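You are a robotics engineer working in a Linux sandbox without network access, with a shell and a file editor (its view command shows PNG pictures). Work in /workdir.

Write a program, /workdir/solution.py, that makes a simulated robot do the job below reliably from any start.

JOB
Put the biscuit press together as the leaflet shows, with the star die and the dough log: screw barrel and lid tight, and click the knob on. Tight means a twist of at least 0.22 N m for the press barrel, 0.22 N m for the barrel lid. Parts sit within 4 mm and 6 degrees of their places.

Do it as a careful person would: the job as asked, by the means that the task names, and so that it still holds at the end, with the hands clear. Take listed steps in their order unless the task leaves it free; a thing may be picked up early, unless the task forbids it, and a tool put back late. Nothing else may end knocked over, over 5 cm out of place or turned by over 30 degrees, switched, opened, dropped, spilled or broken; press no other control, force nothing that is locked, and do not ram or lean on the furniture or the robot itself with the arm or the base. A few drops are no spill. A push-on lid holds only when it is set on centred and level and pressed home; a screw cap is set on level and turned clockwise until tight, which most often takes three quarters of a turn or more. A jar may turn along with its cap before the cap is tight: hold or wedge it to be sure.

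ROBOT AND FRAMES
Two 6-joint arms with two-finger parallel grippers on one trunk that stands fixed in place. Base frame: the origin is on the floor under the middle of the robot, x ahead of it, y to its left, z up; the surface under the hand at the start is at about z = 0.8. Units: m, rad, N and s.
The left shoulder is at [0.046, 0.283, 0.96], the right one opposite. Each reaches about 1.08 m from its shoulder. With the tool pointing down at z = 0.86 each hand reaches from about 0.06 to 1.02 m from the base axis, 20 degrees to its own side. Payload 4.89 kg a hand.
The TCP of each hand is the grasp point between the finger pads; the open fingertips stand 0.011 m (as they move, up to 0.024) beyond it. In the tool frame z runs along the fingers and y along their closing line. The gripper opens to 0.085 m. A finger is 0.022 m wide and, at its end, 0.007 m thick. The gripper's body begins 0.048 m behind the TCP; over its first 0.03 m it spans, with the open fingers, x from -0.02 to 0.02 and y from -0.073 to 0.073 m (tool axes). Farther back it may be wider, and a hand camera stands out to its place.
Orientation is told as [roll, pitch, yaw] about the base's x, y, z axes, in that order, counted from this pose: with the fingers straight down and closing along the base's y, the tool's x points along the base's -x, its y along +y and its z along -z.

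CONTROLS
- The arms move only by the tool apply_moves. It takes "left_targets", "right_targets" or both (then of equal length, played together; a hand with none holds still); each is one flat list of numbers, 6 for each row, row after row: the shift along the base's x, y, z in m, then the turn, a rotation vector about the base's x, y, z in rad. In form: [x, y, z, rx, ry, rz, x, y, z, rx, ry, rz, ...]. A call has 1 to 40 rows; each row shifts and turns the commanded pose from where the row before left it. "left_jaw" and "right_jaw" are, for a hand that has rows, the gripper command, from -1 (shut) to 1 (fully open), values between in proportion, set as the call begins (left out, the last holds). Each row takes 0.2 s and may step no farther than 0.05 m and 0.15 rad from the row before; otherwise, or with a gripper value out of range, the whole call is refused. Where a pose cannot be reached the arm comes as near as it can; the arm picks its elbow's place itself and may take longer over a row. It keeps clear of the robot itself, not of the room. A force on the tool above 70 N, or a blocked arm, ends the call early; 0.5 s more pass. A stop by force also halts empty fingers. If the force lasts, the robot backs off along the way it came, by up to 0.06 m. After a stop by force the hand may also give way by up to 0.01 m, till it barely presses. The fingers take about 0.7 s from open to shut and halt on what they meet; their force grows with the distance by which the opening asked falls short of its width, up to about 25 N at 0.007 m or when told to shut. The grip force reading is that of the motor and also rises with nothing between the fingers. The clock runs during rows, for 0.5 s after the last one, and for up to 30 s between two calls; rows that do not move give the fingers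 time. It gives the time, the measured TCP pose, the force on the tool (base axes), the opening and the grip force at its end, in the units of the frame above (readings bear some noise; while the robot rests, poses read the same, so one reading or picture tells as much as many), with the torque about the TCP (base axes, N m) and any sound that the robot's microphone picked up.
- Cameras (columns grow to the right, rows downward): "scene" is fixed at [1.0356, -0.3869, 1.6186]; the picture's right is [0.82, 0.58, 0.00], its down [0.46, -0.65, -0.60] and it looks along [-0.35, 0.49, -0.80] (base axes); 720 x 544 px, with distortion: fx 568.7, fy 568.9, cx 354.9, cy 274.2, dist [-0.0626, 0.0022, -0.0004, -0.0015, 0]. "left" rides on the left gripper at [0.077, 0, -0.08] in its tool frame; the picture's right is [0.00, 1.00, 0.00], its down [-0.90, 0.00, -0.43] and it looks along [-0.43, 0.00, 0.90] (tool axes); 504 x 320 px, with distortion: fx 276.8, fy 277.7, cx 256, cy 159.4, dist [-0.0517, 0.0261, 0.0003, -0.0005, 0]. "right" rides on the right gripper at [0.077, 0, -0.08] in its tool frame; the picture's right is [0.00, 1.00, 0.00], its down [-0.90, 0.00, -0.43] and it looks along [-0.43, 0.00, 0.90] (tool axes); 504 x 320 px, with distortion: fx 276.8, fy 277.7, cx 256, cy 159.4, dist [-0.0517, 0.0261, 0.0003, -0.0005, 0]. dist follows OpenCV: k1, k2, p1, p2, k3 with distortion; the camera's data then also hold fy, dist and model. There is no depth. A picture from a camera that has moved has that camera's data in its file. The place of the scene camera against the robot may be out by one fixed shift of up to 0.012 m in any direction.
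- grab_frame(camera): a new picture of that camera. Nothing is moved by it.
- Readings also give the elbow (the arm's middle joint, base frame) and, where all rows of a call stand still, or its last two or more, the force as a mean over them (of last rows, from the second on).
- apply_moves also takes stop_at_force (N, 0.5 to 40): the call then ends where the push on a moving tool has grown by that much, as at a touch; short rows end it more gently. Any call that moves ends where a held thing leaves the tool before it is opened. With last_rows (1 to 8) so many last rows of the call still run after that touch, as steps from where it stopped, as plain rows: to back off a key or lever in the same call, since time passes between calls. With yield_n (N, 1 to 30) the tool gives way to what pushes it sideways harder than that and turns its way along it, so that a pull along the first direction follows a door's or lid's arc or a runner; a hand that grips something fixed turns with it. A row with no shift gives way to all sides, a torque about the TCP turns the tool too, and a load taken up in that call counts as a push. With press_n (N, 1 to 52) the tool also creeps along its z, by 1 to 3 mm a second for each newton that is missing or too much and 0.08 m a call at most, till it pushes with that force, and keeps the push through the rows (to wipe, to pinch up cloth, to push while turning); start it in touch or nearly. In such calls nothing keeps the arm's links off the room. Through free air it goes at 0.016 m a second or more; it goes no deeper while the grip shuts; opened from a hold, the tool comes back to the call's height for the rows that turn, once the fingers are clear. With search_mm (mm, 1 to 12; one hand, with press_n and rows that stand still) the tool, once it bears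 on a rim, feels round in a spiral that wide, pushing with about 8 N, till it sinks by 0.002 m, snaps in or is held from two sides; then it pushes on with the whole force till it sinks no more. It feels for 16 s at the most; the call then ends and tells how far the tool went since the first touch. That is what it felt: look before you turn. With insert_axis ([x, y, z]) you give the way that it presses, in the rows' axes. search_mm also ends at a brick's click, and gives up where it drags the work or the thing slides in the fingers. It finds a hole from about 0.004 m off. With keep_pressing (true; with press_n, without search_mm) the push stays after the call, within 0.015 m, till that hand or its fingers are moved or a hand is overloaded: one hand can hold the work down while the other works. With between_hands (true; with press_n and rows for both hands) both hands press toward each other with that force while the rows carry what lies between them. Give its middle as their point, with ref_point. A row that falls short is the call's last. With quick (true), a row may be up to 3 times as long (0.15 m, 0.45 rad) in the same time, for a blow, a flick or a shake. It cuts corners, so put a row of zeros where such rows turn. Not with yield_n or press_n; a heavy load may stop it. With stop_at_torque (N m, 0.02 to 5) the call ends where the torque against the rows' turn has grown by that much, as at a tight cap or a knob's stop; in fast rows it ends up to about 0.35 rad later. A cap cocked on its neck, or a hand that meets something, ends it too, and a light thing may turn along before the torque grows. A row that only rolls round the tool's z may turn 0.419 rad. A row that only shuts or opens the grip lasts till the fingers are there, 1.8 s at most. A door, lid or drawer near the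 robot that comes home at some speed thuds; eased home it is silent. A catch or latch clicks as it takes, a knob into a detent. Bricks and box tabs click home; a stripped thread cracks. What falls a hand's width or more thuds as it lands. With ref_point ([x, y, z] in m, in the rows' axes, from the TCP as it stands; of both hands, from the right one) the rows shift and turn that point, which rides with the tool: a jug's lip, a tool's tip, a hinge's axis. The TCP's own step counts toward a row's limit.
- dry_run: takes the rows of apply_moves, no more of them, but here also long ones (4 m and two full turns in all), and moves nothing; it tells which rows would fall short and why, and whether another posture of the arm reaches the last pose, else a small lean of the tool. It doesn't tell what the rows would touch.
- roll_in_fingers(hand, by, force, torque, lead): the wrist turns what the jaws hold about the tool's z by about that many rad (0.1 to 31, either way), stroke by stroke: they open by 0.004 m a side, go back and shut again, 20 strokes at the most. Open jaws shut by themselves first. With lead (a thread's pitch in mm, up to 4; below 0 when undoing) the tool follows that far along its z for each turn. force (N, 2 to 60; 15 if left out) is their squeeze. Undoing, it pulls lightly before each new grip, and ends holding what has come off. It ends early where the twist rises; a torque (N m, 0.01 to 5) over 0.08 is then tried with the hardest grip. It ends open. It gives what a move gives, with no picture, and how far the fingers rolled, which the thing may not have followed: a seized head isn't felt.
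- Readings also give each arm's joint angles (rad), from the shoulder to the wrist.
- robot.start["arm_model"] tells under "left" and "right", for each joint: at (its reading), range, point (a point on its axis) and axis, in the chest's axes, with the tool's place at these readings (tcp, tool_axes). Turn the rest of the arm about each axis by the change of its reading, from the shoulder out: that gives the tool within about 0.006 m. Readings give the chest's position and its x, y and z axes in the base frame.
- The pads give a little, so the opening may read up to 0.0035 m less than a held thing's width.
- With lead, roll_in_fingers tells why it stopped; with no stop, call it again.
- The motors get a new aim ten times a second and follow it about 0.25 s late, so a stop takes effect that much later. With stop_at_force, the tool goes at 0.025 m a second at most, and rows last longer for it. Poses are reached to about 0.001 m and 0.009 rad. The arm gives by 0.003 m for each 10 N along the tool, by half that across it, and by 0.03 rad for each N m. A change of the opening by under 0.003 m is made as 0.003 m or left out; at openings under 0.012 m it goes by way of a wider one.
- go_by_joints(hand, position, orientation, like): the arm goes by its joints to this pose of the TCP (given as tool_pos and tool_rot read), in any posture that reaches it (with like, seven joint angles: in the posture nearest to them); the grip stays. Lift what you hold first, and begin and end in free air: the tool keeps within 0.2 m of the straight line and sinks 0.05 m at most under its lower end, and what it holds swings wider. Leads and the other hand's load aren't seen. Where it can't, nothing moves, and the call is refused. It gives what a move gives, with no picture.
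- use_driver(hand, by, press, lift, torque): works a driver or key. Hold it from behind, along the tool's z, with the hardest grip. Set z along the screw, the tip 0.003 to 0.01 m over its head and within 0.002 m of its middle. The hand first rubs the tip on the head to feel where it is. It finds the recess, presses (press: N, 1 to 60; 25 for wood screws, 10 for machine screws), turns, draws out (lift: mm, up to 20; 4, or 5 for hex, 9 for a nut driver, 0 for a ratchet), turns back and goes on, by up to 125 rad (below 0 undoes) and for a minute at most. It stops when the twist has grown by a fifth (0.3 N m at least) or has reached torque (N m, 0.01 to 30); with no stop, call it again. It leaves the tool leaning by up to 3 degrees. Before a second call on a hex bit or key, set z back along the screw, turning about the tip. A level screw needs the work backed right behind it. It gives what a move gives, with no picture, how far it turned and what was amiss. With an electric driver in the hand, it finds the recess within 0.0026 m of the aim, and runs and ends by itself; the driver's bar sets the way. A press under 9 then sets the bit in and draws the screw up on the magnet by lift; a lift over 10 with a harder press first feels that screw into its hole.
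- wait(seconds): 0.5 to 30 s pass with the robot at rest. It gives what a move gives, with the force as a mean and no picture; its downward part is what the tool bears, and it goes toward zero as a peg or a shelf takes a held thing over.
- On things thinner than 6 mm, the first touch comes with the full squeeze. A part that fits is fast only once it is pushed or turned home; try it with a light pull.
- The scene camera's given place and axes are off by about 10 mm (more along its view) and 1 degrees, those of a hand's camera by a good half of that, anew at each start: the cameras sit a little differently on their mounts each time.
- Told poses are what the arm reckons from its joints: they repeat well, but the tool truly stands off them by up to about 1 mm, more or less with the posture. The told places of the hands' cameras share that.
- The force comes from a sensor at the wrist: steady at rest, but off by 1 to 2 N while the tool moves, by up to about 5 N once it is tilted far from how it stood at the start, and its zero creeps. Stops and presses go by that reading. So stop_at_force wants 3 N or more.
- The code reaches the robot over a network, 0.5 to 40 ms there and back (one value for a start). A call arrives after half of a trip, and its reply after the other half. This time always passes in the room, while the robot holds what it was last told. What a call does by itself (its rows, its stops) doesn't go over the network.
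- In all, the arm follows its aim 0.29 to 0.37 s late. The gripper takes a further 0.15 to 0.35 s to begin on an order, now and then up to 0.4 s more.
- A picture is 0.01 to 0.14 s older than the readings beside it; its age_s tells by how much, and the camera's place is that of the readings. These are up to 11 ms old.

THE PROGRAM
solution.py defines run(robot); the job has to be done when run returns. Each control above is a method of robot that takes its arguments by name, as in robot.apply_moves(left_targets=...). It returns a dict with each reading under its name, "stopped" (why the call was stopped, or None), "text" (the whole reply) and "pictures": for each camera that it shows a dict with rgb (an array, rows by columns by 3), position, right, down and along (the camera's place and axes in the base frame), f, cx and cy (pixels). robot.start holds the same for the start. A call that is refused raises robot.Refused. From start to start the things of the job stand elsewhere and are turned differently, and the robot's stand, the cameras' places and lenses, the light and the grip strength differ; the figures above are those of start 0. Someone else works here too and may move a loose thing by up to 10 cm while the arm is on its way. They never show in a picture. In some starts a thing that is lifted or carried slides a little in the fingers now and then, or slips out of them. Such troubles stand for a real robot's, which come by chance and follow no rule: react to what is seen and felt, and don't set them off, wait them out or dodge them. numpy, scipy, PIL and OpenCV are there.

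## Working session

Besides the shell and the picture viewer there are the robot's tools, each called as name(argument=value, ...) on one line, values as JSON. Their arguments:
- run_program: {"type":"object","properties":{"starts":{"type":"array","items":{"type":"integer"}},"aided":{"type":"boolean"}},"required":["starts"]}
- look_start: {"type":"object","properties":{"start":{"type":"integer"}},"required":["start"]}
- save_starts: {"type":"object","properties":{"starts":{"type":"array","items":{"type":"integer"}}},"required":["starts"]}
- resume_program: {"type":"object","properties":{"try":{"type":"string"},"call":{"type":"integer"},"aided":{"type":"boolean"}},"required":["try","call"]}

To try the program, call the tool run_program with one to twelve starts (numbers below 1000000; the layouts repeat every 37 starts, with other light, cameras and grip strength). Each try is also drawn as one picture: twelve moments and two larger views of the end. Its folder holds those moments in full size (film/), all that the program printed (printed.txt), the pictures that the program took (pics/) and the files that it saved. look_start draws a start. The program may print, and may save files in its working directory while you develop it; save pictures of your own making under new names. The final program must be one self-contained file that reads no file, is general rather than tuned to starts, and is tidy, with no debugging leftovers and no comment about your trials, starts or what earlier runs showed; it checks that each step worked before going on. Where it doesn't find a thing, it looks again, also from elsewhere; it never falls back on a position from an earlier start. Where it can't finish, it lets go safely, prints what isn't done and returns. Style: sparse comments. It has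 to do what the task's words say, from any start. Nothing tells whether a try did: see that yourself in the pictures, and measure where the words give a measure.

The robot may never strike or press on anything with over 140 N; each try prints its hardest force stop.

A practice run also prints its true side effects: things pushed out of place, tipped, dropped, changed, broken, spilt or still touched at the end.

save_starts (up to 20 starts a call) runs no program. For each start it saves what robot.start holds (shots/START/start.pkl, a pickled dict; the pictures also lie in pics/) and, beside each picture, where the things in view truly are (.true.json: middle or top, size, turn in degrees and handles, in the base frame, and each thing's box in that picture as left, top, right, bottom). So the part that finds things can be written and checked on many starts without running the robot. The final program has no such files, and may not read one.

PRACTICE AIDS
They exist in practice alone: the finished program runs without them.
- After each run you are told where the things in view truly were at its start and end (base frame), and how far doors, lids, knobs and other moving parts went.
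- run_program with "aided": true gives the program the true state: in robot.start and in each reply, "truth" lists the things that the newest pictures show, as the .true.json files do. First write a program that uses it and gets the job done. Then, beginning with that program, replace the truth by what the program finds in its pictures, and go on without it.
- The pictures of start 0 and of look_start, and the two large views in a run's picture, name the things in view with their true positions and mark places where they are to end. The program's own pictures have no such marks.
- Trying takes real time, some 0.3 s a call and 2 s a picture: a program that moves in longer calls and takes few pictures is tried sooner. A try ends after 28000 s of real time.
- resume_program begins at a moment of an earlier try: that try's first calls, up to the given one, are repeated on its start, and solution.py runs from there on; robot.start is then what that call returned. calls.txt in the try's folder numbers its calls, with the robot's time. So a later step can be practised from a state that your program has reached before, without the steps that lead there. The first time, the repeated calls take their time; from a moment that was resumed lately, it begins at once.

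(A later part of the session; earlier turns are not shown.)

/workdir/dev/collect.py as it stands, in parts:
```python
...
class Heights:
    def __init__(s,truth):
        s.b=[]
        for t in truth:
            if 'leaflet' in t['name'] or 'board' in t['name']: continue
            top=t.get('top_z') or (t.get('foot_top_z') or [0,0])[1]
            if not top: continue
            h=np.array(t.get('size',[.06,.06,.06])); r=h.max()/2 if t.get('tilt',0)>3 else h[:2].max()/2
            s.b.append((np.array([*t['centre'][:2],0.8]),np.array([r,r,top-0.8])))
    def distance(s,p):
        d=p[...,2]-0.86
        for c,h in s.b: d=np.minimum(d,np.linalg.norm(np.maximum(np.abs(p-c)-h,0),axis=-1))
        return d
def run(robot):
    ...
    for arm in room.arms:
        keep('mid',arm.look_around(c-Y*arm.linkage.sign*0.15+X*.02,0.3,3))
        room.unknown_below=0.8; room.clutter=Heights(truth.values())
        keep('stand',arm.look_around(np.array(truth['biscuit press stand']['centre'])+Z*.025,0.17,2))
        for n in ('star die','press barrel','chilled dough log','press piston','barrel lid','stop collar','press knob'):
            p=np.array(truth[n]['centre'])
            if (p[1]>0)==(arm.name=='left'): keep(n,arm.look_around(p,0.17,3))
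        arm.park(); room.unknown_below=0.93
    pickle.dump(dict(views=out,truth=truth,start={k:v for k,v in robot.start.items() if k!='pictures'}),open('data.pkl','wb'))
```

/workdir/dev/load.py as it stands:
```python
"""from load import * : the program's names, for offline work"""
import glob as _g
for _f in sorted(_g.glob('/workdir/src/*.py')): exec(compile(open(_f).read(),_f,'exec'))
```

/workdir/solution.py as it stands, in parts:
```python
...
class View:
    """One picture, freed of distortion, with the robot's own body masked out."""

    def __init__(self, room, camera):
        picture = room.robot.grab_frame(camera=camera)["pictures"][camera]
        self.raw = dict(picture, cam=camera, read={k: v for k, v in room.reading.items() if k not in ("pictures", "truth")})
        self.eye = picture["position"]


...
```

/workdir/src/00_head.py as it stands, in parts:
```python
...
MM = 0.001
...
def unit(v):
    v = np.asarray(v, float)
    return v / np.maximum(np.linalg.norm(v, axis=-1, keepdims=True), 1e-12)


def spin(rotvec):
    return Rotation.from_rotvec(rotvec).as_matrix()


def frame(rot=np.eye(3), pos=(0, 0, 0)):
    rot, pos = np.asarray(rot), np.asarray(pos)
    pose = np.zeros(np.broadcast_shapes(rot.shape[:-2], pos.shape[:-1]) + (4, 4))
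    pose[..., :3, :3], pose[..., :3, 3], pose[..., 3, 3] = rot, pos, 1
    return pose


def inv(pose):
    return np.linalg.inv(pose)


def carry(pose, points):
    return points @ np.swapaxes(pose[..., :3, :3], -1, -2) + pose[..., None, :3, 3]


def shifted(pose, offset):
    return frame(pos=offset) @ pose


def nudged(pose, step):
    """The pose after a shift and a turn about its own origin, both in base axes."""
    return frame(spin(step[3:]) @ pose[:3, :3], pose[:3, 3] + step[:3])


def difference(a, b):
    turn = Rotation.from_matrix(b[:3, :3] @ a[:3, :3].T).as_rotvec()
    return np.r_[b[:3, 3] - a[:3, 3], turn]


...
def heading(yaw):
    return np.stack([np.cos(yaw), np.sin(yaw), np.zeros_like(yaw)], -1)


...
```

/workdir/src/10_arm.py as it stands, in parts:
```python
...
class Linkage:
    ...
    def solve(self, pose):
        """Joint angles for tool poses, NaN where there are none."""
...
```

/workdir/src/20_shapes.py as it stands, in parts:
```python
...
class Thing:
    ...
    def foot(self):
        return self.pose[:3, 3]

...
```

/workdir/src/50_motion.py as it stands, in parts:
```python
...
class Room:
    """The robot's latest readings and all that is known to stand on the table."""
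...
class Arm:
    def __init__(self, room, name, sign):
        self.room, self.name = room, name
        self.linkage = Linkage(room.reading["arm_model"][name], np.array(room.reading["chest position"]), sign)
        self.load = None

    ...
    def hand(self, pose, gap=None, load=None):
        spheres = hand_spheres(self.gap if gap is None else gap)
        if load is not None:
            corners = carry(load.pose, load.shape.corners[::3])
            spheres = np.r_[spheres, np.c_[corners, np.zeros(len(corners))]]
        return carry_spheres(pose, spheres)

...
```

View /workdir/view/a.jpg

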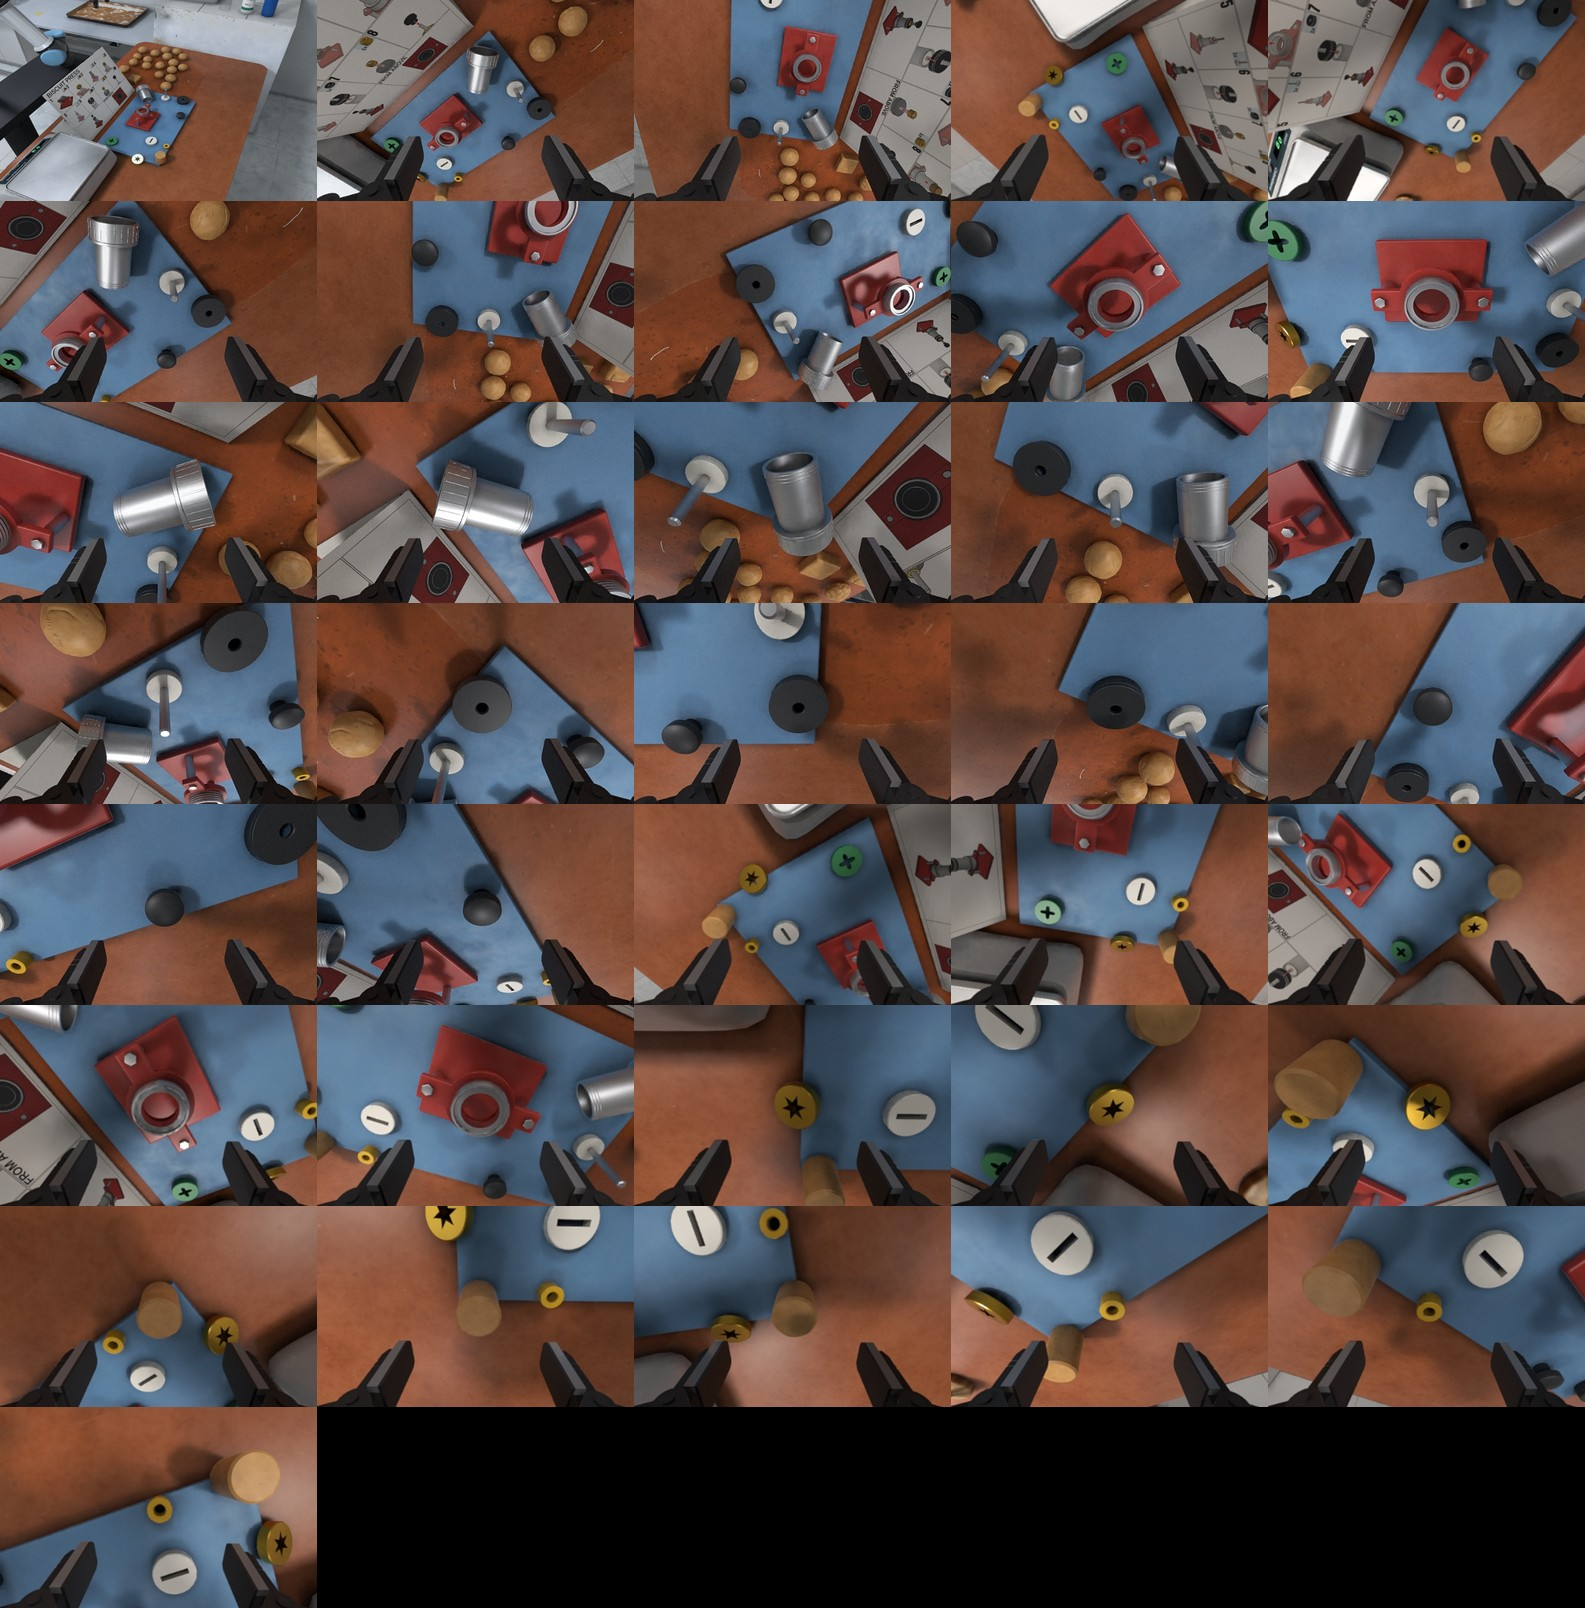

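run_program(starts=[3,8,13,14,16,20,21,22,24,31,34], aided=true)

```text
start 3: the program ran to its end; ended at 202 s after 79 calls; force stops 0; side effects: none; picture: runs/014_start3/film.png
truly, at the start (base frame, m): biscuit press stand middle [0.76, 0.07, 0.849], turned 90.0 degrees; star die middle [0.92, -0.096, 0.818], turned -120.0 degrees; chilled dough log middle [0.784, -0.116, 0.837], turned 135.0 degrees; press piston middle [0.835, 0.315, 0.842], turned 78.0 degrees; stop collar middle [0.915, 0.014, 0.82], turned -180.0 degrees; press barrel middle [0.782, 0.213, 0.842], turned 46.0 degrees; barrel lid middle [0.873, 0.192, 0.82], turned 93.0 degrees; press knob middle [0.943, 0.312, 0.814], turned -114.0 degrees; dough ball middle [0.753, 0.355, 0.82]; dough block middle [0.574, 0.359, 0.811]; dough ball middle [0.678, 0.443, 0.817]; dough ball middle [0.747, 0.433, 0.82]; dough ball middle [0.722, 0.515, 0.819]; dough ball middle [0.579, 0.503, 0.819]; dough block middle [0.479, 0.342, 0.811]; dough ball middle [0.645, 0.535, 0.819]
truly, at the end (base frame, m): biscuit press stand middle [0.76, 0.07, 0.849], turned 90.0 degrees; star die middle [0.92, -0.096, 0.818], turned -120.0 degrees; chilled dough log middle [0.784, -0.116, 0.837], turned 135.0 degrees; press piston middle [0.835, 0.315, 0.842], turned 78.0 degrees; stop collar middle [0.915, 0.014, 0.82], turned -180.0 degrees; press barrel middle [0.782, 0.213, 0.842], turned 46.0 degrees; barrel lid middle [0.873, 0.192, 0.82], turned 93.0 degrees; press knob middle [0.943, 0.312, 0.814], turned -114.0 degrees; scale power key middle [0.484, -0.441, 0.865], slid to -0.0 (shut 0.0, open 0.002); scale tare key middle [0.484, -0.39, 0.865], slid to -0.0 (shut 0.0,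 open 0.002); rough dough lump middle [0.48, 0.425, 0.814]; dough ball middle [0.497, 0.509, 0.819]
truly, parts that move: scale tare key slides from 0 (shut) to 2 (open) mm: -0 at the start, -0 to -0 on the way, -0 at the end; scale power key slides from 0 (shut) to 2 (open) mm: -0 at the start, -0 to -0 on the way, -0 at the end

start 8: the program ran to its end; ended at 193 s after 79 calls; force stops 0; side effects: none; picture: runs/014_start8/film.png
truly, at the start (base frame, m): biscuit press stand middle [0.715, -0.078, 0.849], turned 91.0 degrees; star die middle [0.83, -0.293, 0.818], turned 95.0 degrees; chilled dough log middle [0.624, -0.101, 0.837], turned 97.0 degrees; press piston middle [0.735, 0.204, 0.813], turned 175.0 degrees; stop collar middle [0.85, -0.14, 0.82], turned -7.0 degrees; press barrel middle [0.63, 0.104, 0.842], turned -71.0 degrees; barrel lid middle [0.735, 0.063, 0.82], turned 31.0 degrees; press knob middle [0.904, 0.157, 0.814], turned 117.0 degrees; flower die middle [0.664, -0.259, 0.818], turned 91.0 degrees; weighing scale middle [0.562, -0.5, 0.858], turned -90.0 degrees; press leaflet middle [0.475, -0.09, 0.933], turned 90.0 degrees; ribbon die middle [0.808, -0.191, 0.818], turned 91.0 degrees; dough block middle [0.525, 0.209, 0.811]; small blue board middle [0.745, -0.077, 0.806], turned 91.0 degrees; dough block middle [0.429, 0.192, 0.811]; dough ball middle [0.628, 0.293, 0.817]
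truly, at the end (base frame, m): biscuit press stand middle [0.715, -0.078, 0.849], turned 91.0 degrees; star die middle [0.83, -0.293, 0.818], turned 95.0 degrees; chilled dough log middle [0.624, -0.101, 0.837], turned 97.0 degrees; press piston middle [0.735, 0.204, 0.813], turned 175.0 degrees; stop collar middle [0.85, -0.14, 0.82], turned -7.0 degrees; press barrel middle [0.63, 0.104, 0.842], turned -71.0 degrees; barrel lid middle [0.735, 0.063, 0.82], turned 31.0 degrees; press knob middle [0.904, 0.157, 0.814], turned 117.0 degrees; scale tare key middle [0.434, -0.54, 0.865], slid to -0.0 (shut 0.0, open 0.002); scale power key middle [0.434, -0.591, 0.865], slid to -0.0 (shut 0.0, open 0.002); dough ball middle [0.447, 0.359, 0.819]; weighing scale middle [0.562, -0.5, 0.858], turned -90.0 degrees; dough ball middle [0.506, 0.417, 0.818]
truly, parts that move: scale tare key slides from 0 (shut) to 2 (open) mm: -0 at the start, -0 to -0 on the way, -0 at the end; scale power key slides from 0 (shut) to 2 (open) mm: -0 at the start, -0 to -0 on the way, -0 at the end

start 13: the program ran to its end; ended at 196 s after 80 calls; force stops 0; side effects: none; picture: runs/014_start13/film.png
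truly, at the start (base frame, m): biscuit press stand middle [0.71, 0.12, 0.849], turned 90.0 degrees; star die middle [0.789, -0.11, 0.814], turned 78.0 degrees; chilled dough log middle [0.808, 0.077, 0.837], turned 37.0 degrees; press piston middle [0.66, 0.335, 0.849], turned -23.0 degrees; stop collar middle [0.878, -0.001, 0.82], turned -125.0 degrees; press barrel middle [0.737, 0.242, 0.842], turned -65.0 degrees; barrel lid middle [0.821, 0.266, 0.82], turned -102.0 degrees; press knob middle [0.871, 0.383, 0.814], turned -85.0 degrees; weighing scale middle [0.562, -0.3, 0.858], turned -90.0 degrees; scale tare key middle [0.434, -0.34, 0.865], slid to -0.0 (shut 0.0, open 0.002); flower die middle [0.655, -0.06, 0.818], turned 90.0 degrees; dough ball middle [0.703, 0.405, 0.82]; scale power key middle [0.434, -0.391, 0.865], slid to -0.0 (shut 0.0, open 0.002); press leaflet middle [0.475, 0.11, 0.933], turned 90.0 degrees; dough block middle [0.524, 0.409, 0.811]; dough ball middle [0.628, 0.493, 0.817]
truly, at the end (base frame, m): biscuit press stand middle [0.71, 0.12, 0.849], turned 90.0 degrees; star die middle [0.789, -0.11, 0.814], turned 78.0 degrees; chilled dough log middle [0.808, 0.077, 0.837], turned 37.0 degrees; press piston middle [0.66, 0.335, 0.849], turned -23.0 degrees; stop collar middle [0.878, -0.001, 0.82], turned -125.0 degrees; press barrel middle [0.737, 0.242, 0.842], turned -65.0 degrees; barrel lid middle [0.821, 0.266, 0.82], turned -102.0 degrees; press knob middle [0.871, 0.383, 0.814], turned -85.0 degrees; scale power key middle [0.434, -0.391, 0.865], slid to -0.0 (shut 0.0, open 0.002); scale tare key middle [0.434, -0.34, 0.865], slid to -0.0 (shut 0.0, open 0.002); rough dough lump middle [0.43, 0.475, 0.814]; dough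 block middle [0.429, 0.392, 0.811]; dough ball middle [0.447, 0.559, 0.819]
truly, parts that move: scale tare key slides from 0 (shut) to 2 (open) mm: -0 at the start, -0 to -0 on the way, -0 at the end; scale power key slides from 0 (shut) to 2 (open) mm: -0 at the start, -0 to -0 on the way, -0 at the end

start 14: the program ran to its end; ended at 184 s after 80 calls; force stops 0; side effects: none; picture: runs/014_start14/film.png
truly, at the start (base frame, m): biscuit press stand middle [0.76, 0.02, 0.849], turned 90.0 degrees; star die middle [0.816, -0.167, 0.818], turned -36.0 degrees; chilled dough log middle [0.745, -0.09, 0.837], turned 90.0 degrees; press piston middle [0.731, 0.193, 0.849], turned 66.0 degrees; stop collar middle [0.632, -0.015, 0.811], turned -92.0 degrees; press barrel middle [0.881, 0.234, 0.839], turned 46.0 degrees; barrel lid middle [0.835, 0.13, 0.82], turned 90.0 degrees; press knob middle [0.953, 0.193, 0.814], turned 170.0 degrees; flower die middle [0.705, -0.16, 0.818], turned 90.0 degrees; press leaflet middle [0.525, 0.01, 0.933], turned 90.0 degrees; dough block middle [0.575, 0.309, 0.811]; dough block middle [0.479, 0.292, 0.811]; weighing scale middle [0.612, -0.4, 0.858], turned -90.0 degrees; rough dough lump middle [0.48, 0.375, 0.814]; dough ball middle [0.678, 0.393, 0.817]; dough ball middle [0.753, 0.305, 0.82]
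truly, at the end (base frame, m): biscuit press stand middle [0.76, 0.02, 0.849], turned 90.0 degrees; star die middle [0.816, -0.167, 0.818], turned -36.0 degrees; chilled dough log middle [0.745, -0.09, 0.837], turned 90.0 degrees; press piston middle [0.731, 0.193, 0.849], turned 66.0 degrees; stop collar middle [0.632, -0.015, 0.811], turned -92.0 degrees; press barrel middle [0.881, 0.234, 0.839], turned 46.0 degrees; barrel lid middle [0.835, 0.13, 0.82], turned 90.0 degrees; press knob middle [0.953, 0.193, 0.814], turned 170.0 degrees; scale tare key middle [0.484, -0.44, 0.865], slid to -0.0 (shut 0.0, open 0.002); scale power key middle [0.484, -0.491, 0.865], slid to -0.0 (shut 0.0, open 0.002); dough ball middle [0.497, 0.459, 0.819]; dough ball middle [0.485, 0.53, 0.818]
truly, parts that move: scale tare key slides from 0 (shut) to 2 (open) mm: -0 at the start, -0 to -0 on the way, -0 at the end; scale power key slides from 0 (shut) to 2 (open) mm: -0 at the start, -0 to -0 on the way, -0 at the end

start 16: the program ran to its end; ended at 192 s after 79 calls; force stops 0; side effects: none; picture: runs/014_start16/film.png
truly, at the start (base frame, m): biscuit press stand middle [0.835, -0.046, 0.849], turned -178.0 degrees; star die middle [0.695, -0.099, 0.818], turned -74.0 degrees; chilled dough log middle [0.807, -0.226, 0.837], turned -171.0 degrees; press piston middle [0.821, 0.188, 0.849], turned -147.0 degrees; stop collar middle [0.877, -0.236, 0.82], turned 155.0 degrees; press barrel middle [0.706, 0.145, 0.842], turned -135.0 degrees; barrel lid middle [0.832, 0.101, 0.82], turned -176.0 degrees; press knob middle [0.923, 0.086, 0.826], turned 66.0 degrees; dough block middle [0.574, 0.259, 0.811]; dough block middle [0.479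, 0.242, 0.811]; press leaflet middle [0.525, -0.04, 0.933], turned 90.0 degrees; scale tare key middle [0.484, -0.49, 0.865], slid to -0.0 (shut 0.0, open 0.002); rough dough lump middle [0.48, 0.325, 0.814]; dough ball middle [0.678, 0.343, 0.817]; dough ball middle [0.753, 0.255, 0.82]; weighing scale middle [0.612, -0.45, 0.858], turned -90.0 degrees
truly, at the end (base frame, m): biscuit press stand middle [0.835, -0.046, 0.849], turned -178.0 degrees; star die middle [0.695, -0.099, 0.818], turned -74.0 degrees; chilled dough log middle [0.807, -0.226, 0.837], turned -171.0 degrees; press piston middle [0.821, 0.188, 0.849], turned -147.0 degrees; stop collar middle [0.877, -0.236, 0.82], turned 155.0 degrees; press barrel middle [0.706, 0.145, 0.842], turned -135.0 degrees; barrel lid middle [0.832, 0.101, 0.82], turned -176.0 degrees; press knob middle [0.923, 0.086, 0.826], turned 66.0 degrees; scale tare key middle [0.484, -0.49, 0.865], slid to -0.0 (shut 0.0, open 0.002); scale power key middle [0.484, -0.541, 0.865], slid to -0.0 (shut 0.0, open 0.002); dough ball middle [0.497, 0.409, 0.819]
truly, parts that move: scale tare key slides from 0 (shut) to 2 (open) mm: -0 at the start, -0 to -0 on the way, -0 at the end; scale power key slides from 0 (shut) to 2 (open) mm: -0 at the start, -0 to -0 on the way, -0 at the end

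start 20: the program ran to its end; ended at 191 s after 80 calls; force stops 0; side effects: none; picture: runs/014_start20/film.png
truly, at the start (base frame, m): biscuit press stand middle [0.61, 0.02, 0.849], turned 90.0 degrees; star die middle [0.629, -0.14, 0.818], turned 140.0 degrees; chilled dough log middle [0.778, 0.001, 0.837], turned -152.0 degrees; press piston middle [0.52, 0.232, 0.849], turned 95.0 degrees; stop collar middle [0.543, -0.084, 0.82], turned 68.0 degrees; press barrel middle [0.565, 0.155, 0.856], turned 90.0 degrees; barrel lid middle [0.71, 0.19, 0.82], turned 9.0 degrees; press knob middle [0.804, 0.062, 0.814], turned 8.0 degrees; flower die middle [0.555, -0.16, 0.818], turned 90.0 degrees; dough ball middle [0.603, 0.305, 0.82]; weighing scale middle [0.462, -0.4, 0.858], turned -90.0 degrees; wooden biscuit press middle [0.735, -0.455, 0.843], turned -90.0 degrees; dough ball middle [0.597, 0.383, 0.82]; ribbon die middle [0.7, -0.095, 0.818], turned 90.0 degrees; dough ball middle [0.528, 0.393, 0.817]; dough block middle [0.424, 0.309, 0.811]
truly, at the end (base frame, m): biscuit press stand middle [0.61, 0.02, 0.849], turned 90.0 degrees; star die middle [0.629, -0.14, 0.818], turned 140.0 degrees; chilled dough log middle [0.778, 0.001, 0.837], turned -152.0 degrees; press piston middle [0.52, 0.232, 0.849], turned 95.0 degrees; stop collar middle [0.543, -0.084, 0.82], turned 68.0 degrees; press barrel middle [0.565, 0.155, 0.856], turned 90.0 degrees; barrel lid middle [0.71, 0.19, 0.82], turned 9.0 degrees; press knob middle [0.804, 0.062, 0.814], turned 8.0 degrees; scale tare key middle [0.334, -0.44, 0.865], slid to -0.0 (shut 0.0, open 0.002); scale power key middle [0.334, -0.491, 0.865], slid to -0.0 (shut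 0.0, open 0.002); weighing scale middle [0.462, -0.4, 0.858], turned -90.0 degrees; dough ball middle [0.347, 0.459, 0.819]; dough ball middle [0.429, 0.453, 0.819]; dough ball middle [0.406, 0.518, 0.818]; dough ball middle [0.335, 0.53, 0.818]; rough dough lump middle [0.33, 0.375, 0.814]
truly, parts that move: scale tare key slides from 0 (shut) to 2 (open) mm: -0 at the start, -0 to -0 on the way, -0 at the end; scale power key slides from 0 (shut) to 2 (open) mm: -0 at the start, -0 to -0 on the way, -0 at the end

start 21: the program ran to its end; ended at 188 s after 80 calls; force stops 0; side effects: none; picture: runs/014_start21/film.png
truly, at the start (base frame, m): biscuit press stand middle [0.76, -0.03, 0.849], turned 90.0 degrees; star die middle [0.785, -0.21, 0.818], turned 90.0 degrees; chilled dough log middle [0.925, -0.15, 0.837], turned 99.0 degrees; press piston middle [0.866, 0.254, 0.837], turned -79.0 degrees; stop collar middle [0.856, -0.249, 0.82], turned -87.0 degrees; press barrel middle [0.745, 0.112, 0.842], turned -40.0 degrees; barrel lid middle [0.838, 0.168, 0.82], turned 163.0 degrees; press knob middle [0.94, 0.195, 0.816], turned 161.0 degrees; press leaflet middle [0.525, -0.04, 0.933], turned 90.0 degrees; weighing scale middle [0.612, -0.45, 0.858], turned -90.0 degrees; flower die middle [0.705, -0.21, 0.818], turned 90.0 degrees; dough block middle [0.479, 0.242, 0.811]; dough block middle [0.575, 0.259, 0.811]; rough dough lump middle [0.48, 0.325, 0.814]; dough ball middle [0.753, 0.255, 0.82]; dough ball middle [0.678, 0.343, 0.817]
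truly, at the end (base frame, m): biscuit press stand middle [0.76, -0.03, 0.849], turned 90.0 degrees; star die middle [0.785, -0.21, 0.818], turned 90.0 degrees; chilled dough log middle [0.925, -0.15, 0.837], turned 99.0 degrees; press piston middle [0.866, 0.254, 0.837], turned -79.0 degrees; stop collar middle [0.856, -0.249, 0.82], turned -87.0 degrees; press barrel middle [0.745, 0.112, 0.842], turned -40.0 degrees; barrel lid middle [0.838, 0.168, 0.82], turned 163.0 degrees; press knob middle [0.94, 0.195, 0.816], turned 161.0 degrees; scale tare key middle [0.484, -0.49, 0.865], slid to -0.0 (shut 0.0, open 0.002); scale power key middle [0.484, -0.541, 0.865], slid to -0.0 (shut 0.0, open 0.002)
truly, parts that move: scale tare key slides from 0 (shut) to 2 (open) mm: -0 at the start, -0 to -0 on the way, -0 at the end; scale power key slides from 0 (shut) to 2 (open) mm: -0 at the start, -0 to -0 on the way, -0 at the end

start 22: the program ran to its end; ended at 186 s after 80 calls; force stops 0; side effects: none; picture: runs/014_start22/film.png
truly, at the start (base frame, m): biscuit press stand middle [0.76, 0.02, 0.849], turned 90.0 degrees; star die middle [0.785, -0.16, 0.818], turned 90.0 degrees; chilled dough log middle [0.764, -0.09, 0.837], turned 177.0 degrees; press piston middle [0.695, 0.264, 0.842], turned 98.0 degrees; stop collar middle [0.908, -0.212, 0.814], turned 174.0 degrees; press barrel middle [0.872, 0.215, 0.841], turned 73.0 degrees; barrel lid middle [0.857, 0.301, 0.808], turned -152.0 degrees; press knob middle [0.972, 0.198, 0.814], turned 55.0 degrees; dough block middle [0.479, 0.292, 0.811]; weighing scale middle [0.612, -0.4, 0.858], turned -90.0 degrees; flower die middle [0.705, -0.16, 0.818], turned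 90.0 degrees; dough block middle [0.575, 0.309, 0.811]; press leaflet middle [0.525, 0.01, 0.933], turned 90.0 degrees; rough dough lump middle [0.48, 0.375, 0.814]; scale tare key middle [0.484, -0.44, 0.865], slid to -0.0 (shut 0.0, open 0.002); dough ball middle [0.497, 0.459, 0.819]
truly, at the end (base frame, m): biscuit press stand middle [0.76, 0.02, 0.849], turned 90.0 degrees; star die middle [0.785, -0.16, 0.818], turned 90.0 degrees; chilled dough log middle [0.764, -0.09, 0.837], turned 177.0 degrees; press piston middle [0.695, 0.264, 0.842], turned 98.0 degrees; stop collar middle [0.908, -0.212, 0.814], turned 174.0 degrees; press barrel middle [0.872, 0.215, 0.841], turned 73.0 degrees; barrel lid middle [0.857, 0.301, 0.808], turned -152.0 degrees; press knob middle [0.972, 0.198, 0.814], turned 55.0 degrees; scale tare key middle [0.484, -0.44, 0.865], slid to -0.0 (shut 0.0, open 0.002); scale power key middle [0.484, -0.491, 0.865], slid to -0.0 (shut 0.0, open 0.002); dough ball middle [0.497, 0.459, 0.819]; dough ball middle [0.485, 0.53, 0.818]
truly, parts that move: scale tare key slides from 0 (shut) to 2 (open) mm: -0 at the start, -0 to -0 on the way, -0 at the end; scale power key slides from 0 (shut) to 2 (open) mm: -0 at the start, -0 to -0 on the way, -0 at the end

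start 24: the program ran to its end; ended at 195 s after 79 calls; force stops 0; side effects: none; picture: runs/014_start24/film.png
truly, at the start (base frame, m): biscuit press stand middle [0.66, 0.12, 0.849], turned 90.0 degrees; star die middle [0.685, -0.06, 0.818], turned 90.0 degrees; chilled dough log middle [0.765, 0.073, 0.837], turned 143.0 degrees; press piston middle [0.715, 0.408, 0.813], turned 2.0 degrees; stop collar middle [0.683, -0.004, 0.82], turned 151.0 degrees; press barrel middle [0.57, 0.338, 0.84], turned 172.0 degrees; barrel lid middle [0.777, 0.154, 0.82], turned 168.0 degrees; press knob middle [0.807, 0.378, 0.814], turned -166.0 degrees; weighing scale middle [0.512, -0.3, 0.858], turned -90.0 degrees; dough ball middle [0.653, 0.405, 0.82]; wooden biscuit press middle [0.785, -0.355, 0.843], turned -90.0 degrees; dough ball middle [0.647, 0.483, 0.82]; dough block middle [0.474, 0.409, 0.811]; dough ball middle [0.578, 0.493, 0.817]; press leaflet middle [0.433, 0.113, 0.933], turned 88.0 degrees; small blue board middle [0.69, 0.12, 0.806], turned 90.0 degrees
truly, at the end (base frame, m): biscuit press stand middle [0.66, 0.12, 0.849], turned 90.0 degrees; star die middle [0.685, -0.06, 0.818], turned 90.0 degrees; chilled dough log middle [0.765, 0.073, 0.837], turned 143.0 degrees; press piston middle [0.715, 0.408, 0.813], turned 2.0 degrees; stop collar middle [0.683, -0.004, 0.82], turned 151.0 degrees; press barrel middle [0.57, 0.338, 0.84], turned 172.0 degrees; barrel lid middle [0.777, 0.154, 0.82], turned 168.0 degrees; press knob middle [0.807, 0.378, 0.814], turned -166.0 degrees; scale power key middle [0.384, -0.391, 0.865], slid to -0.0 (shut 0.0, open 0.002); scale tare key middle [0.384, -0.34, 0.865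], slid to -0.0 (shut 0.0, open 0.002); rough dough lump middle [0.38, 0.475, 0.814]; dough block middle [0.379, 0.392, 0.811]; dough ball middle [0.397, 0.559, 0.819]; dough block middle [0.474, 0.409, 0.811]; dough ball middle [0.479, 0.553, 0.819]
truly, parts that move: scale tare key slides from 0 (shut) to 2 (open) mm: -0 at the start, -0 to -0 on the way, -0 at the end; scale power key slides from 0 (shut) to 2 (open) mm: -0 at the start, -0 to -0 on the way, -0 at the end

start 31: the program ran to its end; ended at 197 s after 80 calls; force stops 0; side effects: none; picture: runs/014_start31/film.png
truly, at the start (base frame, m): biscuit press stand middle [0.71, -0.08, 0.849], turned 90.0 degrees; star die middle [0.735, -0.26, 0.818], turned 90.0 degrees; chilled dough log middle [0.826, -0.341, 0.819], turned -179.0 degrees; press piston middle [0.815, 0.194, 0.837], turned 142.0 degrees; stop collar middle [0.814, -0.115, 0.82], turned -134.0 degrees; press barrel middle [0.656, 0.123, 0.842], turned -22.0 degrees; barrel lid middle [0.767, 0.116, 0.82], turned -174.0 degrees; press knob middle [0.868, 0.086, 0.826], turned 0.0 degrees; press leaflet middle [0.475, -0.09, 0.933], turned 90.0 degrees; dough block middle [0.525, 0.209, 0.811]; dough block middle [0.429, 0.192, 0.811]; rough dough lump middle [0.43, 0.275, 0.814]; dough ball middle [0.628, 0.293, 0.817]; dough ball middle [0.529, 0.353, 0.819]; flower die middle [0.655, -0.26, 0.818], turned 90.0 degrees; dough ball middle [0.447, 0.359, 0.819]
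truly, at the end (base frame, m): biscuit press stand middle [0.71, -0.08, 0.849], turned 90.0 degrees; star die middle [0.735, -0.26, 0.818], turned 90.0 degrees; chilled dough log middle [0.826, -0.341, 0.819], turned -179.0 degrees; press piston middle [0.815, 0.194, 0.837], turned 142.0 degrees; stop collar middle [0.814, -0.115, 0.82], turned -134.0 degrees; press barrel middle [0.656, 0.123, 0.842], turned -22.0 degrees; barrel lid middle [0.767, 0.116, 0.82], turned -174.0 degrees; press knob middle [0.868, 0.086, 0.826], turned 0.0 degrees; scale tare key middle [0.434, -0.54, 0.865], slid to -0.0 (shut 0.0, open 0.002); scale power key middle [0.434, -0.591, 0.865], slid to -0.0 (shut 0.0, open 0.002); dough ball middle [0.435, 0.43, 0.818]; dough ball middle [0.447, 0.359, 0.819]; weighing scale middle [0.562, -0.5, 0.858], turned -90.0 degrees; dough ball middle [0.506, 0.417, 0.818]
truly, parts that move: scale tare key slides from 0 (shut) to 2 (open) mm: -0 at the start, -0 to -0 on the way, -0 at the end; scale power key slides from 0 (shut) to 2 (open) mm: -0 at the start, -0 to -0 on the way, -0 at the end

start 34: the program ran to its end; ended at 199 s after 80 calls; force stops 0; side effects: none; picture: runs/014_start34/film.png
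truly, at the start (base frame, m): biscuit press stand middle [0.81, 0.02, 0.849], turned 90.0 degrees; star die middle [0.956, -0.024, 0.818], turned 42.0 degrees; chilled dough log middle [0.844, -0.179, 0.837], turned 169.0 degrees; press piston middle [0.907, 0.302, 0.837], turned -54.0 degrees; stop collar middle [0.84, -0.084, 0.82], turned 49.0 degrees; press barrel middle [0.765, 0.155, 0.856], turned 90.0 degrees; barrel lid middle [0.923, 0.213, 0.82], turned -69.0 degrees; press knob middle [0.967, 0.063, 0.826], turned 44.0 degrees; press leaflet middle [0.575, 0.004, 0.933], turned 90.0 degrees; flower die middle [0.755, -0.16, 0.818], turned 90.0 degrees; weighing scale middle [0.662, -0.4, 0.858], turned -90.0 degrees; scale tare key middle [0.534, -0.44, 0.865], slid to -0.0 (shut 0.0, open 0.002); dough block middle [0.529, 0.292, 0.811]; dough block middle [0.625, 0.309, 0.811]; rough dough lump middle [0.53, 0.375, 0.814]; ribbon die middle [0.9, -0.095, 0.818], turned 90.0 degrees
truly, at the end (base frame, m): biscuit press stand middle [0.81, 0.02, 0.849], turned 90.0 degrees; star die middle [0.956, -0.024, 0.818], turned 42.0 degrees; chilled dough log middle [0.844, -0.179, 0.837], turned 169.0 degrees; press piston middle [0.975, 0.293, 0.837], turned -54.0 degrees; stop collar middle [0.84, -0.084, 0.82], turned 49.0 degrees; press barrel middle [0.765, 0.155, 0.856], turned 90.0 degrees; barrel lid middle [0.923, 0.213, 0.82], turned -69.0 degrees; press knob middle [0.967, 0.063, 0.826], turned 44.0 degrees; scale tare key middle [0.534, -0.44, 0.865], slid to -0.0 (shut 0.0, open 0.002); scale power key middle [0.534, -0.491, 0.865], slid to -0.0 (shut 0.0, open 0.002)
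truly, parts that move: scale tare key slides from 0 (shut) to 2 (open) mm: -0 at the start, -0 to -0 on the way, -0 at the end; scale power key slides from 0 (shut) to 2 (open) mm: -0 at the start, -0 to -0 on the way, -0 at the end
```

```bash
cd /workdir; for d in $(ls -d runs/* | tail -11); do echo $d $(cat $d/log.txt | awk '{printf "%s ", $(NF-2)}'); done
```

```text
runs/014_start13 1 2 2 3 2 3 3 3 3 3 3 2 3 3
runs/014_start14 1 2 2 3 2 3 3 3 3 3 2 3 3 3
runs/014_start16 1 2 2 3 2 3 3 3 3 3 2 3 3 3
runs/014_start20 1 2 2 3 2 3 3 3 3 3 3 2 3 3
runs/014_start21 1 2 2 3 2 3 3 3 3 3 2 3 3 3
runs/014_start22 1 2 2 3 2 3 3 3 3 3 2 3 3 3
runs/014_start24 1 2 2 3 2 3 3 3 3 3 3 2 3 3
runs/014_start3 1 2 2 3 2 3 3 3 3 3 3 2 3 3
runs/014_start31 1 2 2 3 2 3 3 3 3 3 2 3 3 3
runs/014_start34 1 2 2 3 2 3 3 3 3 3 2 3 3 3
runs/014_start8 1 2 2 3 2 3 3 3 3 3 2 3 3 3
```

```bash
cd /workdir
cat > src/30_view.py <<'E'


# ---------------------------------------------------------------- pictures

MARCH = np.geomspace(0.002, 0.16, 32)


class View:
    """One picture, freed of distortion, with the robot's own body masked out."""

    def __init__(self, room, camera):
        picture = room.robot.grab_frame(camera=camera)["pictures"][camera]
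        self.room, self.camera = room, camera
        self.told = frame(np.array([picture["right"], picture["down"], picture["along"]]).T, picture["position"])
        self.focal = np.array([picture["f"], picture.get("fy", picture["f"])])
        self.centre = np.array([picture["cx"], picture["cy"]])
        lens = np.vstack([np.c_[np.diag(self.focal), self.centre], Z])
        size = picture["rgb"].shape[1::-1]
        maps = cv2.initUndistortRectifyMap(lens, np.array(picture.get("dist", np.zeros(5))), None, lens, size, cv2.CV_32FC1)
        self.rgb = cv2.remap(np.float32(picture["rgb"]), *maps, cv2.INTER_CUBIC, borderMode=cv2.BORDER_REPLICATE)
        smooth = cv2.GaussianBlur(self.rgb, (0, 0), 0.6)
        self.slopes = [cv2.Scharr(smooth, cv2.CV_32F, *order, scale=1 / 32) for order in ((1, 0), (0, 1))]
        self.open = np.zeros(size[::-1], np.uint8)
        self.open[3:-3, 3:-3] = 1
        for arm in room.arms:
            spheres = np.r_[arm.hand(arm.pose), arm.linkage.spheres(arm.joints)]
            depth = carry(inv(self.pose), spheres[:, :3])[:, 2]
            margin = 0.003 if arm.name == camera else 0.012
            for pixel, radius, z in zip(self.project(spheres[:, :3]), spheres[:, 3], depth):
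                if z > 1.5 * radius + 0.02:
                    cv2.circle(self.open, np.int32(pixel.round()), int((radius + margin) * self.focal[0] / z) + 1, 0, -1)

    @property
    def pose(self):
        return self.told @ self.room.mounts[self.camera]

    @property
    def eye(self):
        return self.pose[:3, 3]

    def project(self, points):
        pose = self.pose
        local = (points - pose[:3, 3]) @ pose[:3, :3]
        return np.clip(local[..., :2] / np.maximum(local[..., 2:], 1e-6), -9, 9) * self.focal + self.centre

    def sample(self, image, pixels):
        grid = np.float32(pixels).reshape(len(pixels), -1, 2)
        return cv2.remap(image, grid, None, cv2.INTER_LINEAR).reshape(pixels.shape[:-1] + image.shape[2:])

    def sees(self, points):
        return self.sample(self.open, self.project(points)) > 0

    def hidden(self, points, things):
        rays = points[:, None] + MARCH[:, None] * unit(self.eye - points)[:, None]
        hidden = np.zeros(len(points), bool)
        for thing in things:
            near = np.linalg.norm(rays - thing.middle, axis=-1) < thing.shape.reach
            hidden[np.nonzero(near)[0][thing.distance(rays[near]) < -0.4 * MM]] = True
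        return hidden

    def edges(self, thing, others=()):
        """The thing's edge samples that this view shows, and which of them lie on its outline."""
        shape = thing.shape
        if not self.sees(carry(thing.pose, shape.corners[::1 + len(shape.corners) // 40])).any():
            return np.zeros(0, int), np.zeros(0, bool)
        toward = (self.eye - thing.foot) @ thing.pose[:3, :3] - shape.samples[:, 0]
        facing = np.einsum("nkj,nj->kn", shape.samples[:, 2:], toward) > 0
        outline = facing[0] != facing[1]
        shown = np.flatnonzero(outline | shape.crease & facing[0])
        points = carry(thing.pose, shape.samples[shown, 0])
        shown = shown[self.sees(points) & ~self.hidden(points, [thing, *others])] if len(shown) else shown
        return shown, outline[shown]

    def match(self, thing, shown, reach):
        """For each edge sample: its place, how its picture moves with it, and how far off and how strong the edge is."""
        samples = thing.shape.samples[shown]
        points, rot = carry(thing.pose, samples[:, 0]), thing.pose[:3, :3]
        pixels = self.project(points)
        rates = (self.project(points[:, None] + 1e-5 * np.eye(3)) - pixels[:, None]) / 1e-5
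        across = unit(np.einsum("nj,njk->nk", samples[:, 1] @ rot.T, rates))[:, ::-1] * (1, -1)
        steps = np.arange(-reach - 1, reach + 1.1, 0.5)
        line = pixels[:, None] + steps[:, None] * across[:, None]
        gx, gy = (self.sample(slope, line) for slope in self.slopes)
        nx, ny = across.T[:, :, None, None]
        strength = np.linalg.norm(gx * nx + gy * ny, axis=-1)
        askew = np.linalg.norm(gx * ny - gy * nx, axis=-1)
        here, before, after = strength[:, 2:-2], strength[:, :-4], strength[:, 4:]
        peak = (here >= strength[:, 1:-3]) & (here > strength[:, 3:-1]) & (self.sample(self.open, line)[:, 2:-2] > 0)
        quality = peak * np.maximum(here - 2 * askew[:, 2:-2], 0)
        best = np.arange(len(points)), np.argmax(np.sqrt(quality) * np.exp(-(steps[2:-2] / reach) ** 2), 1)
        bend = np.maximum(2 * here[best] - before[best] - after[best], 1e-3)
        offset = steps[2:-2][best[1]] + np.clip((after[best] - before[best]) / (2 * bend), -0.5, 0.5)
        return points, np.einsum("njk,nk->nj", rates, across), offset, quality[best] ** 2 / (quality[best] ** 2 + 25)
E
cat > src/40_fit.py <<'E'


# ---------------------------------------------------------------- fitting shapes to pictures

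LOOSE = np.array([0.03, 0.03, 0.03, 0.6, 0.6, 0.6])
FLAT = np.array([0.03, 0.03, 1e-5, 1e-4, 1e-4, 0.6])


def robust_step(rows, offsets, weights, scale, slack, drift):
    """Least squares that shrugs off wrong matches, with a spring toward where each unknown began."""
    step = np.zeros(len(slack))
    for width in 3 * scale, 1.5 * scale, scale:
        weighted = rows.T * weights / (1 + ((offsets - rows @ step) / width) ** 2) / (2 * scale) ** 2
        step = np.linalg.solve(weighted @ rows + np.diag(slack ** -2.0), weighted @ offsets - drift / slack ** 2)
    return step


def fit(thing, views, reaches, slack=LOOSE, others=(), axes=np.eye(3)):
    """Moves the thing until its edges lie on those in the pictures; slack is its freedom along and about the axes."""
    drift = np.zeros(6)
    for reach in reaches:
        found = []
        for view in views:
            shown, _ = view.edges(thing, others)
            if len(shown) > 5:
                found.append(view.match(thing, shown, reach))
        if not found:
            break
        points, rates, offsets, weights = map(np.concatenate, zip(*found))
        middle = thing.middle
        rows = np.c_[rates @ axes, np.cross(points - middle, rates) @ axes]
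        step = robust_step(rows, offsets, weights, reach / 4, slack, drift)
        drift += step
        thing.pose = frame(spin(axes @ step[3:]), middle + axes @ step[:3]) @ shifted(thing.pose, -middle)
    return thing


def calibrate(room, things, views, reaches):
    """Finds how the cameras sit on their mounts, along with the poses of things that stand flat."""
    cameras = list(room.mounts)
    slack = np.concatenate([[0.01] * 3 + [0.02] * 3] * len(cameras) + [[0.0003] * 3 + [0.0005] * 3] * len(views) + [FLAT] * len(things))
    for reach in reaches:
        rows, offsets, weights = [], [], []
        for (v, view), (t, thing) in product(enumerate(views), enumerate(things)):
            shown, _ = view.edges(thing, [other for other in room.things.values() if other is not thing])
            if len(shown) > 5:
                points, rates, offset, weight = view.match(thing, shown, reach)
                block, rot = np.zeros((len(shown), len(slack) // 6, 6)), view.pose[:3, :3]
                block[:, cameras.index(view.camera)] = block[:, len(cameras) + v] = -np.c_[rates @ rot, np.cross(points - view.eye, rates) @ rot]
                block[:, t - len(things)] = np.c_[rates, np.cross(points - thing.foot, rates)]
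                rows.append(block.reshape(len(shown), -1))
                offsets.append(offset)
                weights.append(weight)
        drift = np.zeros(len(slack))
        drift[:6 * len(cameras)] = np.ravel([difference(np.eye(4), room.mounts[camera]) for camera in cameras])
        steps = robust_step(*map(np.concatenate, (rows, offsets, weights)), reach / 4, slack, drift).reshape(-1, 6)
        for camera, step in zip(cameras, steps):
            room.mounts[camera] = room.mounts[camera] @ nudged(np.eye(4), step)
        for thing, step in zip(things, steps[-len(things):]):
            thing.pose = nudged(thing.pose, step)
E
cat > dev/data.py <<'E'
from load import *
import pickle,glob,time
NAMES={'biscuit press stand':'stand','star die':'die','flower die':'flower die','ribbon die':'ribbon die','press barrel':'barrel','chilled dough log':'log','press piston':'piston','barrel lid':'lid','stop collar':'collar','press knob':'knob','small blue board':'board','press leaflet':'leaflet'}
SETS={int(f.split('start')[1].split('/')[0]):f for f in sorted(glob.glob('/workdir/runs/01[34]*/data.pkl'))}
class Fake:
    def grab_frame(s,camera): return {'pictures':{camera:s.pic}}
def dataset(s):
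    d=pickle.load(open(SETS[s] if isinstance(s,int) else s,'rb')); rb=Fake(); rb.start=d['start']; room=Room(rb); views=[]
    for p in d['views']:
        rb.pic=p; room.reading=p['read']; v=View(room,p['cam']); v.tag=p['tag']; views.append(v)
    truth={NAMES[k]:t for k,t in d['truth'].items() if k in NAMES}
    return room,views,truth
def true_thing(n,t):
    c=np.array(t['centre']); z=0.8 if t['foot_top_z'][0]<0.806 else 0.812; yaw=np.radians(t['yaw'])
    if n=='board': yaw-=np.pi/2
    if n=='leaflet': yaw-=np.pi/2; c=c+heading(yaw)*0.09
    return Thing(n,frame(spin(Z*yaw),[c[0],c[1],z]))
def overlay(v,things,k=2,crop=None,gain=.75,matches=False):
    im=np.uint8(255*(np.clip(v.rgb,0,255)/255)**gain)[...,::-1]; x0=y0=0
    if crop is not None:
        c,h=crop; u=v.project(c[None])[0]; x0=int(np.clip(u[0]-h,0,im.shape[1]-2*h)); y0=int(np.clip(u[1]-h,0,im.shape[0]-2*h)); im=im[y0:y0+2*h,x0:x0+2*h]
    im=cv2.resize(im,None,fx=k,fy=k,interpolation=cv2.INTER_CUBIC)
    for t in things:
        sh,o=v.edges(t,[x for x in things if x is not t])
        if len(sh)==0: continue
        for p,oo in zip(v.project(carry(t.pose,t.shape.samples[sh,0])),o):
            cv2.circle(im,np.int32(np.round(((p-(x0,y0)+.5)*k-.5)*8)),8 if k>2 else 4,(0,255,0) if oo else (255,0,255),-1,cv2.LINE_AA,3)
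    return im
def sheet(ims,cols,name='a'):
    h=max(i.shape[0] for i in ims); w=max(i.shape[1] for i in ims); M=np.zeros((h*((len(ims)+cols-1)//cols),w*cols,3),np.uint8)
    for i,m in enumerate(ims): M[h*(i//cols):h*(i//cols)+m.shape[0],w*(i%cols):w*(i%cols)+m.shape[1]]=m
    cv2.imwrite(f'/workdir/view/{name}.jpg',M,[cv2.IMWRITE_JPEG_QUALITY,88])
E
cat > dev/t1.py <<'E'
from data import *
np.set_printoptions(precision=2,suppress=True,linewidth=160)
for s in SETS:
    room,views,truth=dataset(s); t0=time.time()
    room.things={n:true_thing(n,t) for n,t in truth.items() if t['tilt']<3}
    b=room.things['board']
    calibrate(room,[b],views[:5],[16,12,8,5]); calibrate(room,[b],views,[8,5,3,2,2])
    print(s,round(time.time()-t0,1),*[difference(np.eye(4),m)*1000 for m in room.mounts.values()],(b.foot[:2]-truth['board']['centre'][:2])*1000)
    pickle.dump((room.mounts,{n:t.pose for n,t in room.things.items()}),open(f'/workdir/dev/cal{s}.pkl','wb'))
    if s==20: sheet([overlay(v,list(room.things.values()),1.5) for v in (views[1],views[3],views[5],views[8],views[9],views[0])],2)
E
cd dev; python3 t1.py
```

```text
2 0.7 [-1.9  -2.2  -8.52 -8.84 -7.27  9.19] [ 0.62  2.13 -1.59  9.51 -0.67 -8.81] [-10.09  -1.9   -9.07  -7.23  11.81  -2.83] [-0.78  0.28]
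13 0.6 [ 6.97 -1.21 17.21 -4.34 -2.17  8.11] [3.59 0.26 4.49 1.65 1.02 7.73] [-32.25 -28.48   8.02 -31.95  30.54 -22.47] [-0.25 -0.03]
14 0.6 [ 2.39 -3.27  2.84 -2.28 -5.67 -1.65] [  3.01   2.84   5.82   0.82  12.88 -11.46] [-0.9   6.95 -7.57 -3.96 -6.68 -0.18] [-0.26 -0.16]
16 0.7 [ 7.74  5.1   7.04  3.71  0.92 -1.89] [-0.79  3.24 -0.21  6.07 -1.19 -6.19] [  7.48  -5.7   15.34  -7.28 -28.16  -5.98] [ 0.65 -0.49]
20 0.7 [-5.42  0.85 -4.94 -2.91  5.65  3.05] [ 1.92  0.63 -5.    2.56 -3.72 -9.68] [ -1.87  -0.94  -2.37   5.62   1.2  -11.01] [ 0.79 -0.3 ]
21 0.6 [ 3.15 -0.77  2.01  3.95  5.98  3.33] [ 2.64 -2.04 -6.54 -5.4  15.13  9.99] [-17.41  -2.08 -13.34  11.75  -6.74  -1.62] [-0.64 -0.08]
22 0.6 [-3.28  4.72  7.19 -5.25 10.48  0.51] [-2.67  1.87 -1.39 -0.03 -1.48  5.48] [-2.78 -7.59 12.37  3.45 -9.25 -0.18] [-1.48  0.36]
24 0.6 [ 1.3  -6.68 -9.94 -9.77  7.24 -2.23] [ -7.51  -2.45   7.57  -5.03 -15.88   0.65] [ 3.73 -3.58 -5.4  -3.84 24.92 -1.37] [-0.25 -0.97]
3 0.6 [ -1.89   0.38  -1.22   2.34   1.33 -10.98] [-2.99  3.3   1.65 -5.78  5.75  7.24] [-4.76 -4.16 -8.66  5.25 -0.9   4.92] [-0.05 -0.7 ]
31 0.7 [-1.71 -2.52 -1.12  2.6  -4.43  4.41] [ 3.66 -0.64 -4.37  6.63 -0.48  3.5 ] [ 23.33  -1.38   7.48  -2.75 -20.27  32.28] [-0.2  -0.08]
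34 0.7 [ 4.81 -1.28 -9.88 -4.39 -1.35 -0.26] [ 0.97 -1.52 -6.94 -7.79 -6.59 -8.62] [-29.52  -4.41  -4.88 -14.33  17.51 -23.53] [ 0.65 -1.  ]
8 0.6 [  4.68   1.97  -6.81   3.97 -14.96   6.9 ] [ 0.93  3.22 -0.27 -3.98 -4.72  5.02] [ 9.92 13.87  2.05  8.71 -0.79 -6.11] [-0.92 -0.75]
```

View /workdir/view/a.jpg

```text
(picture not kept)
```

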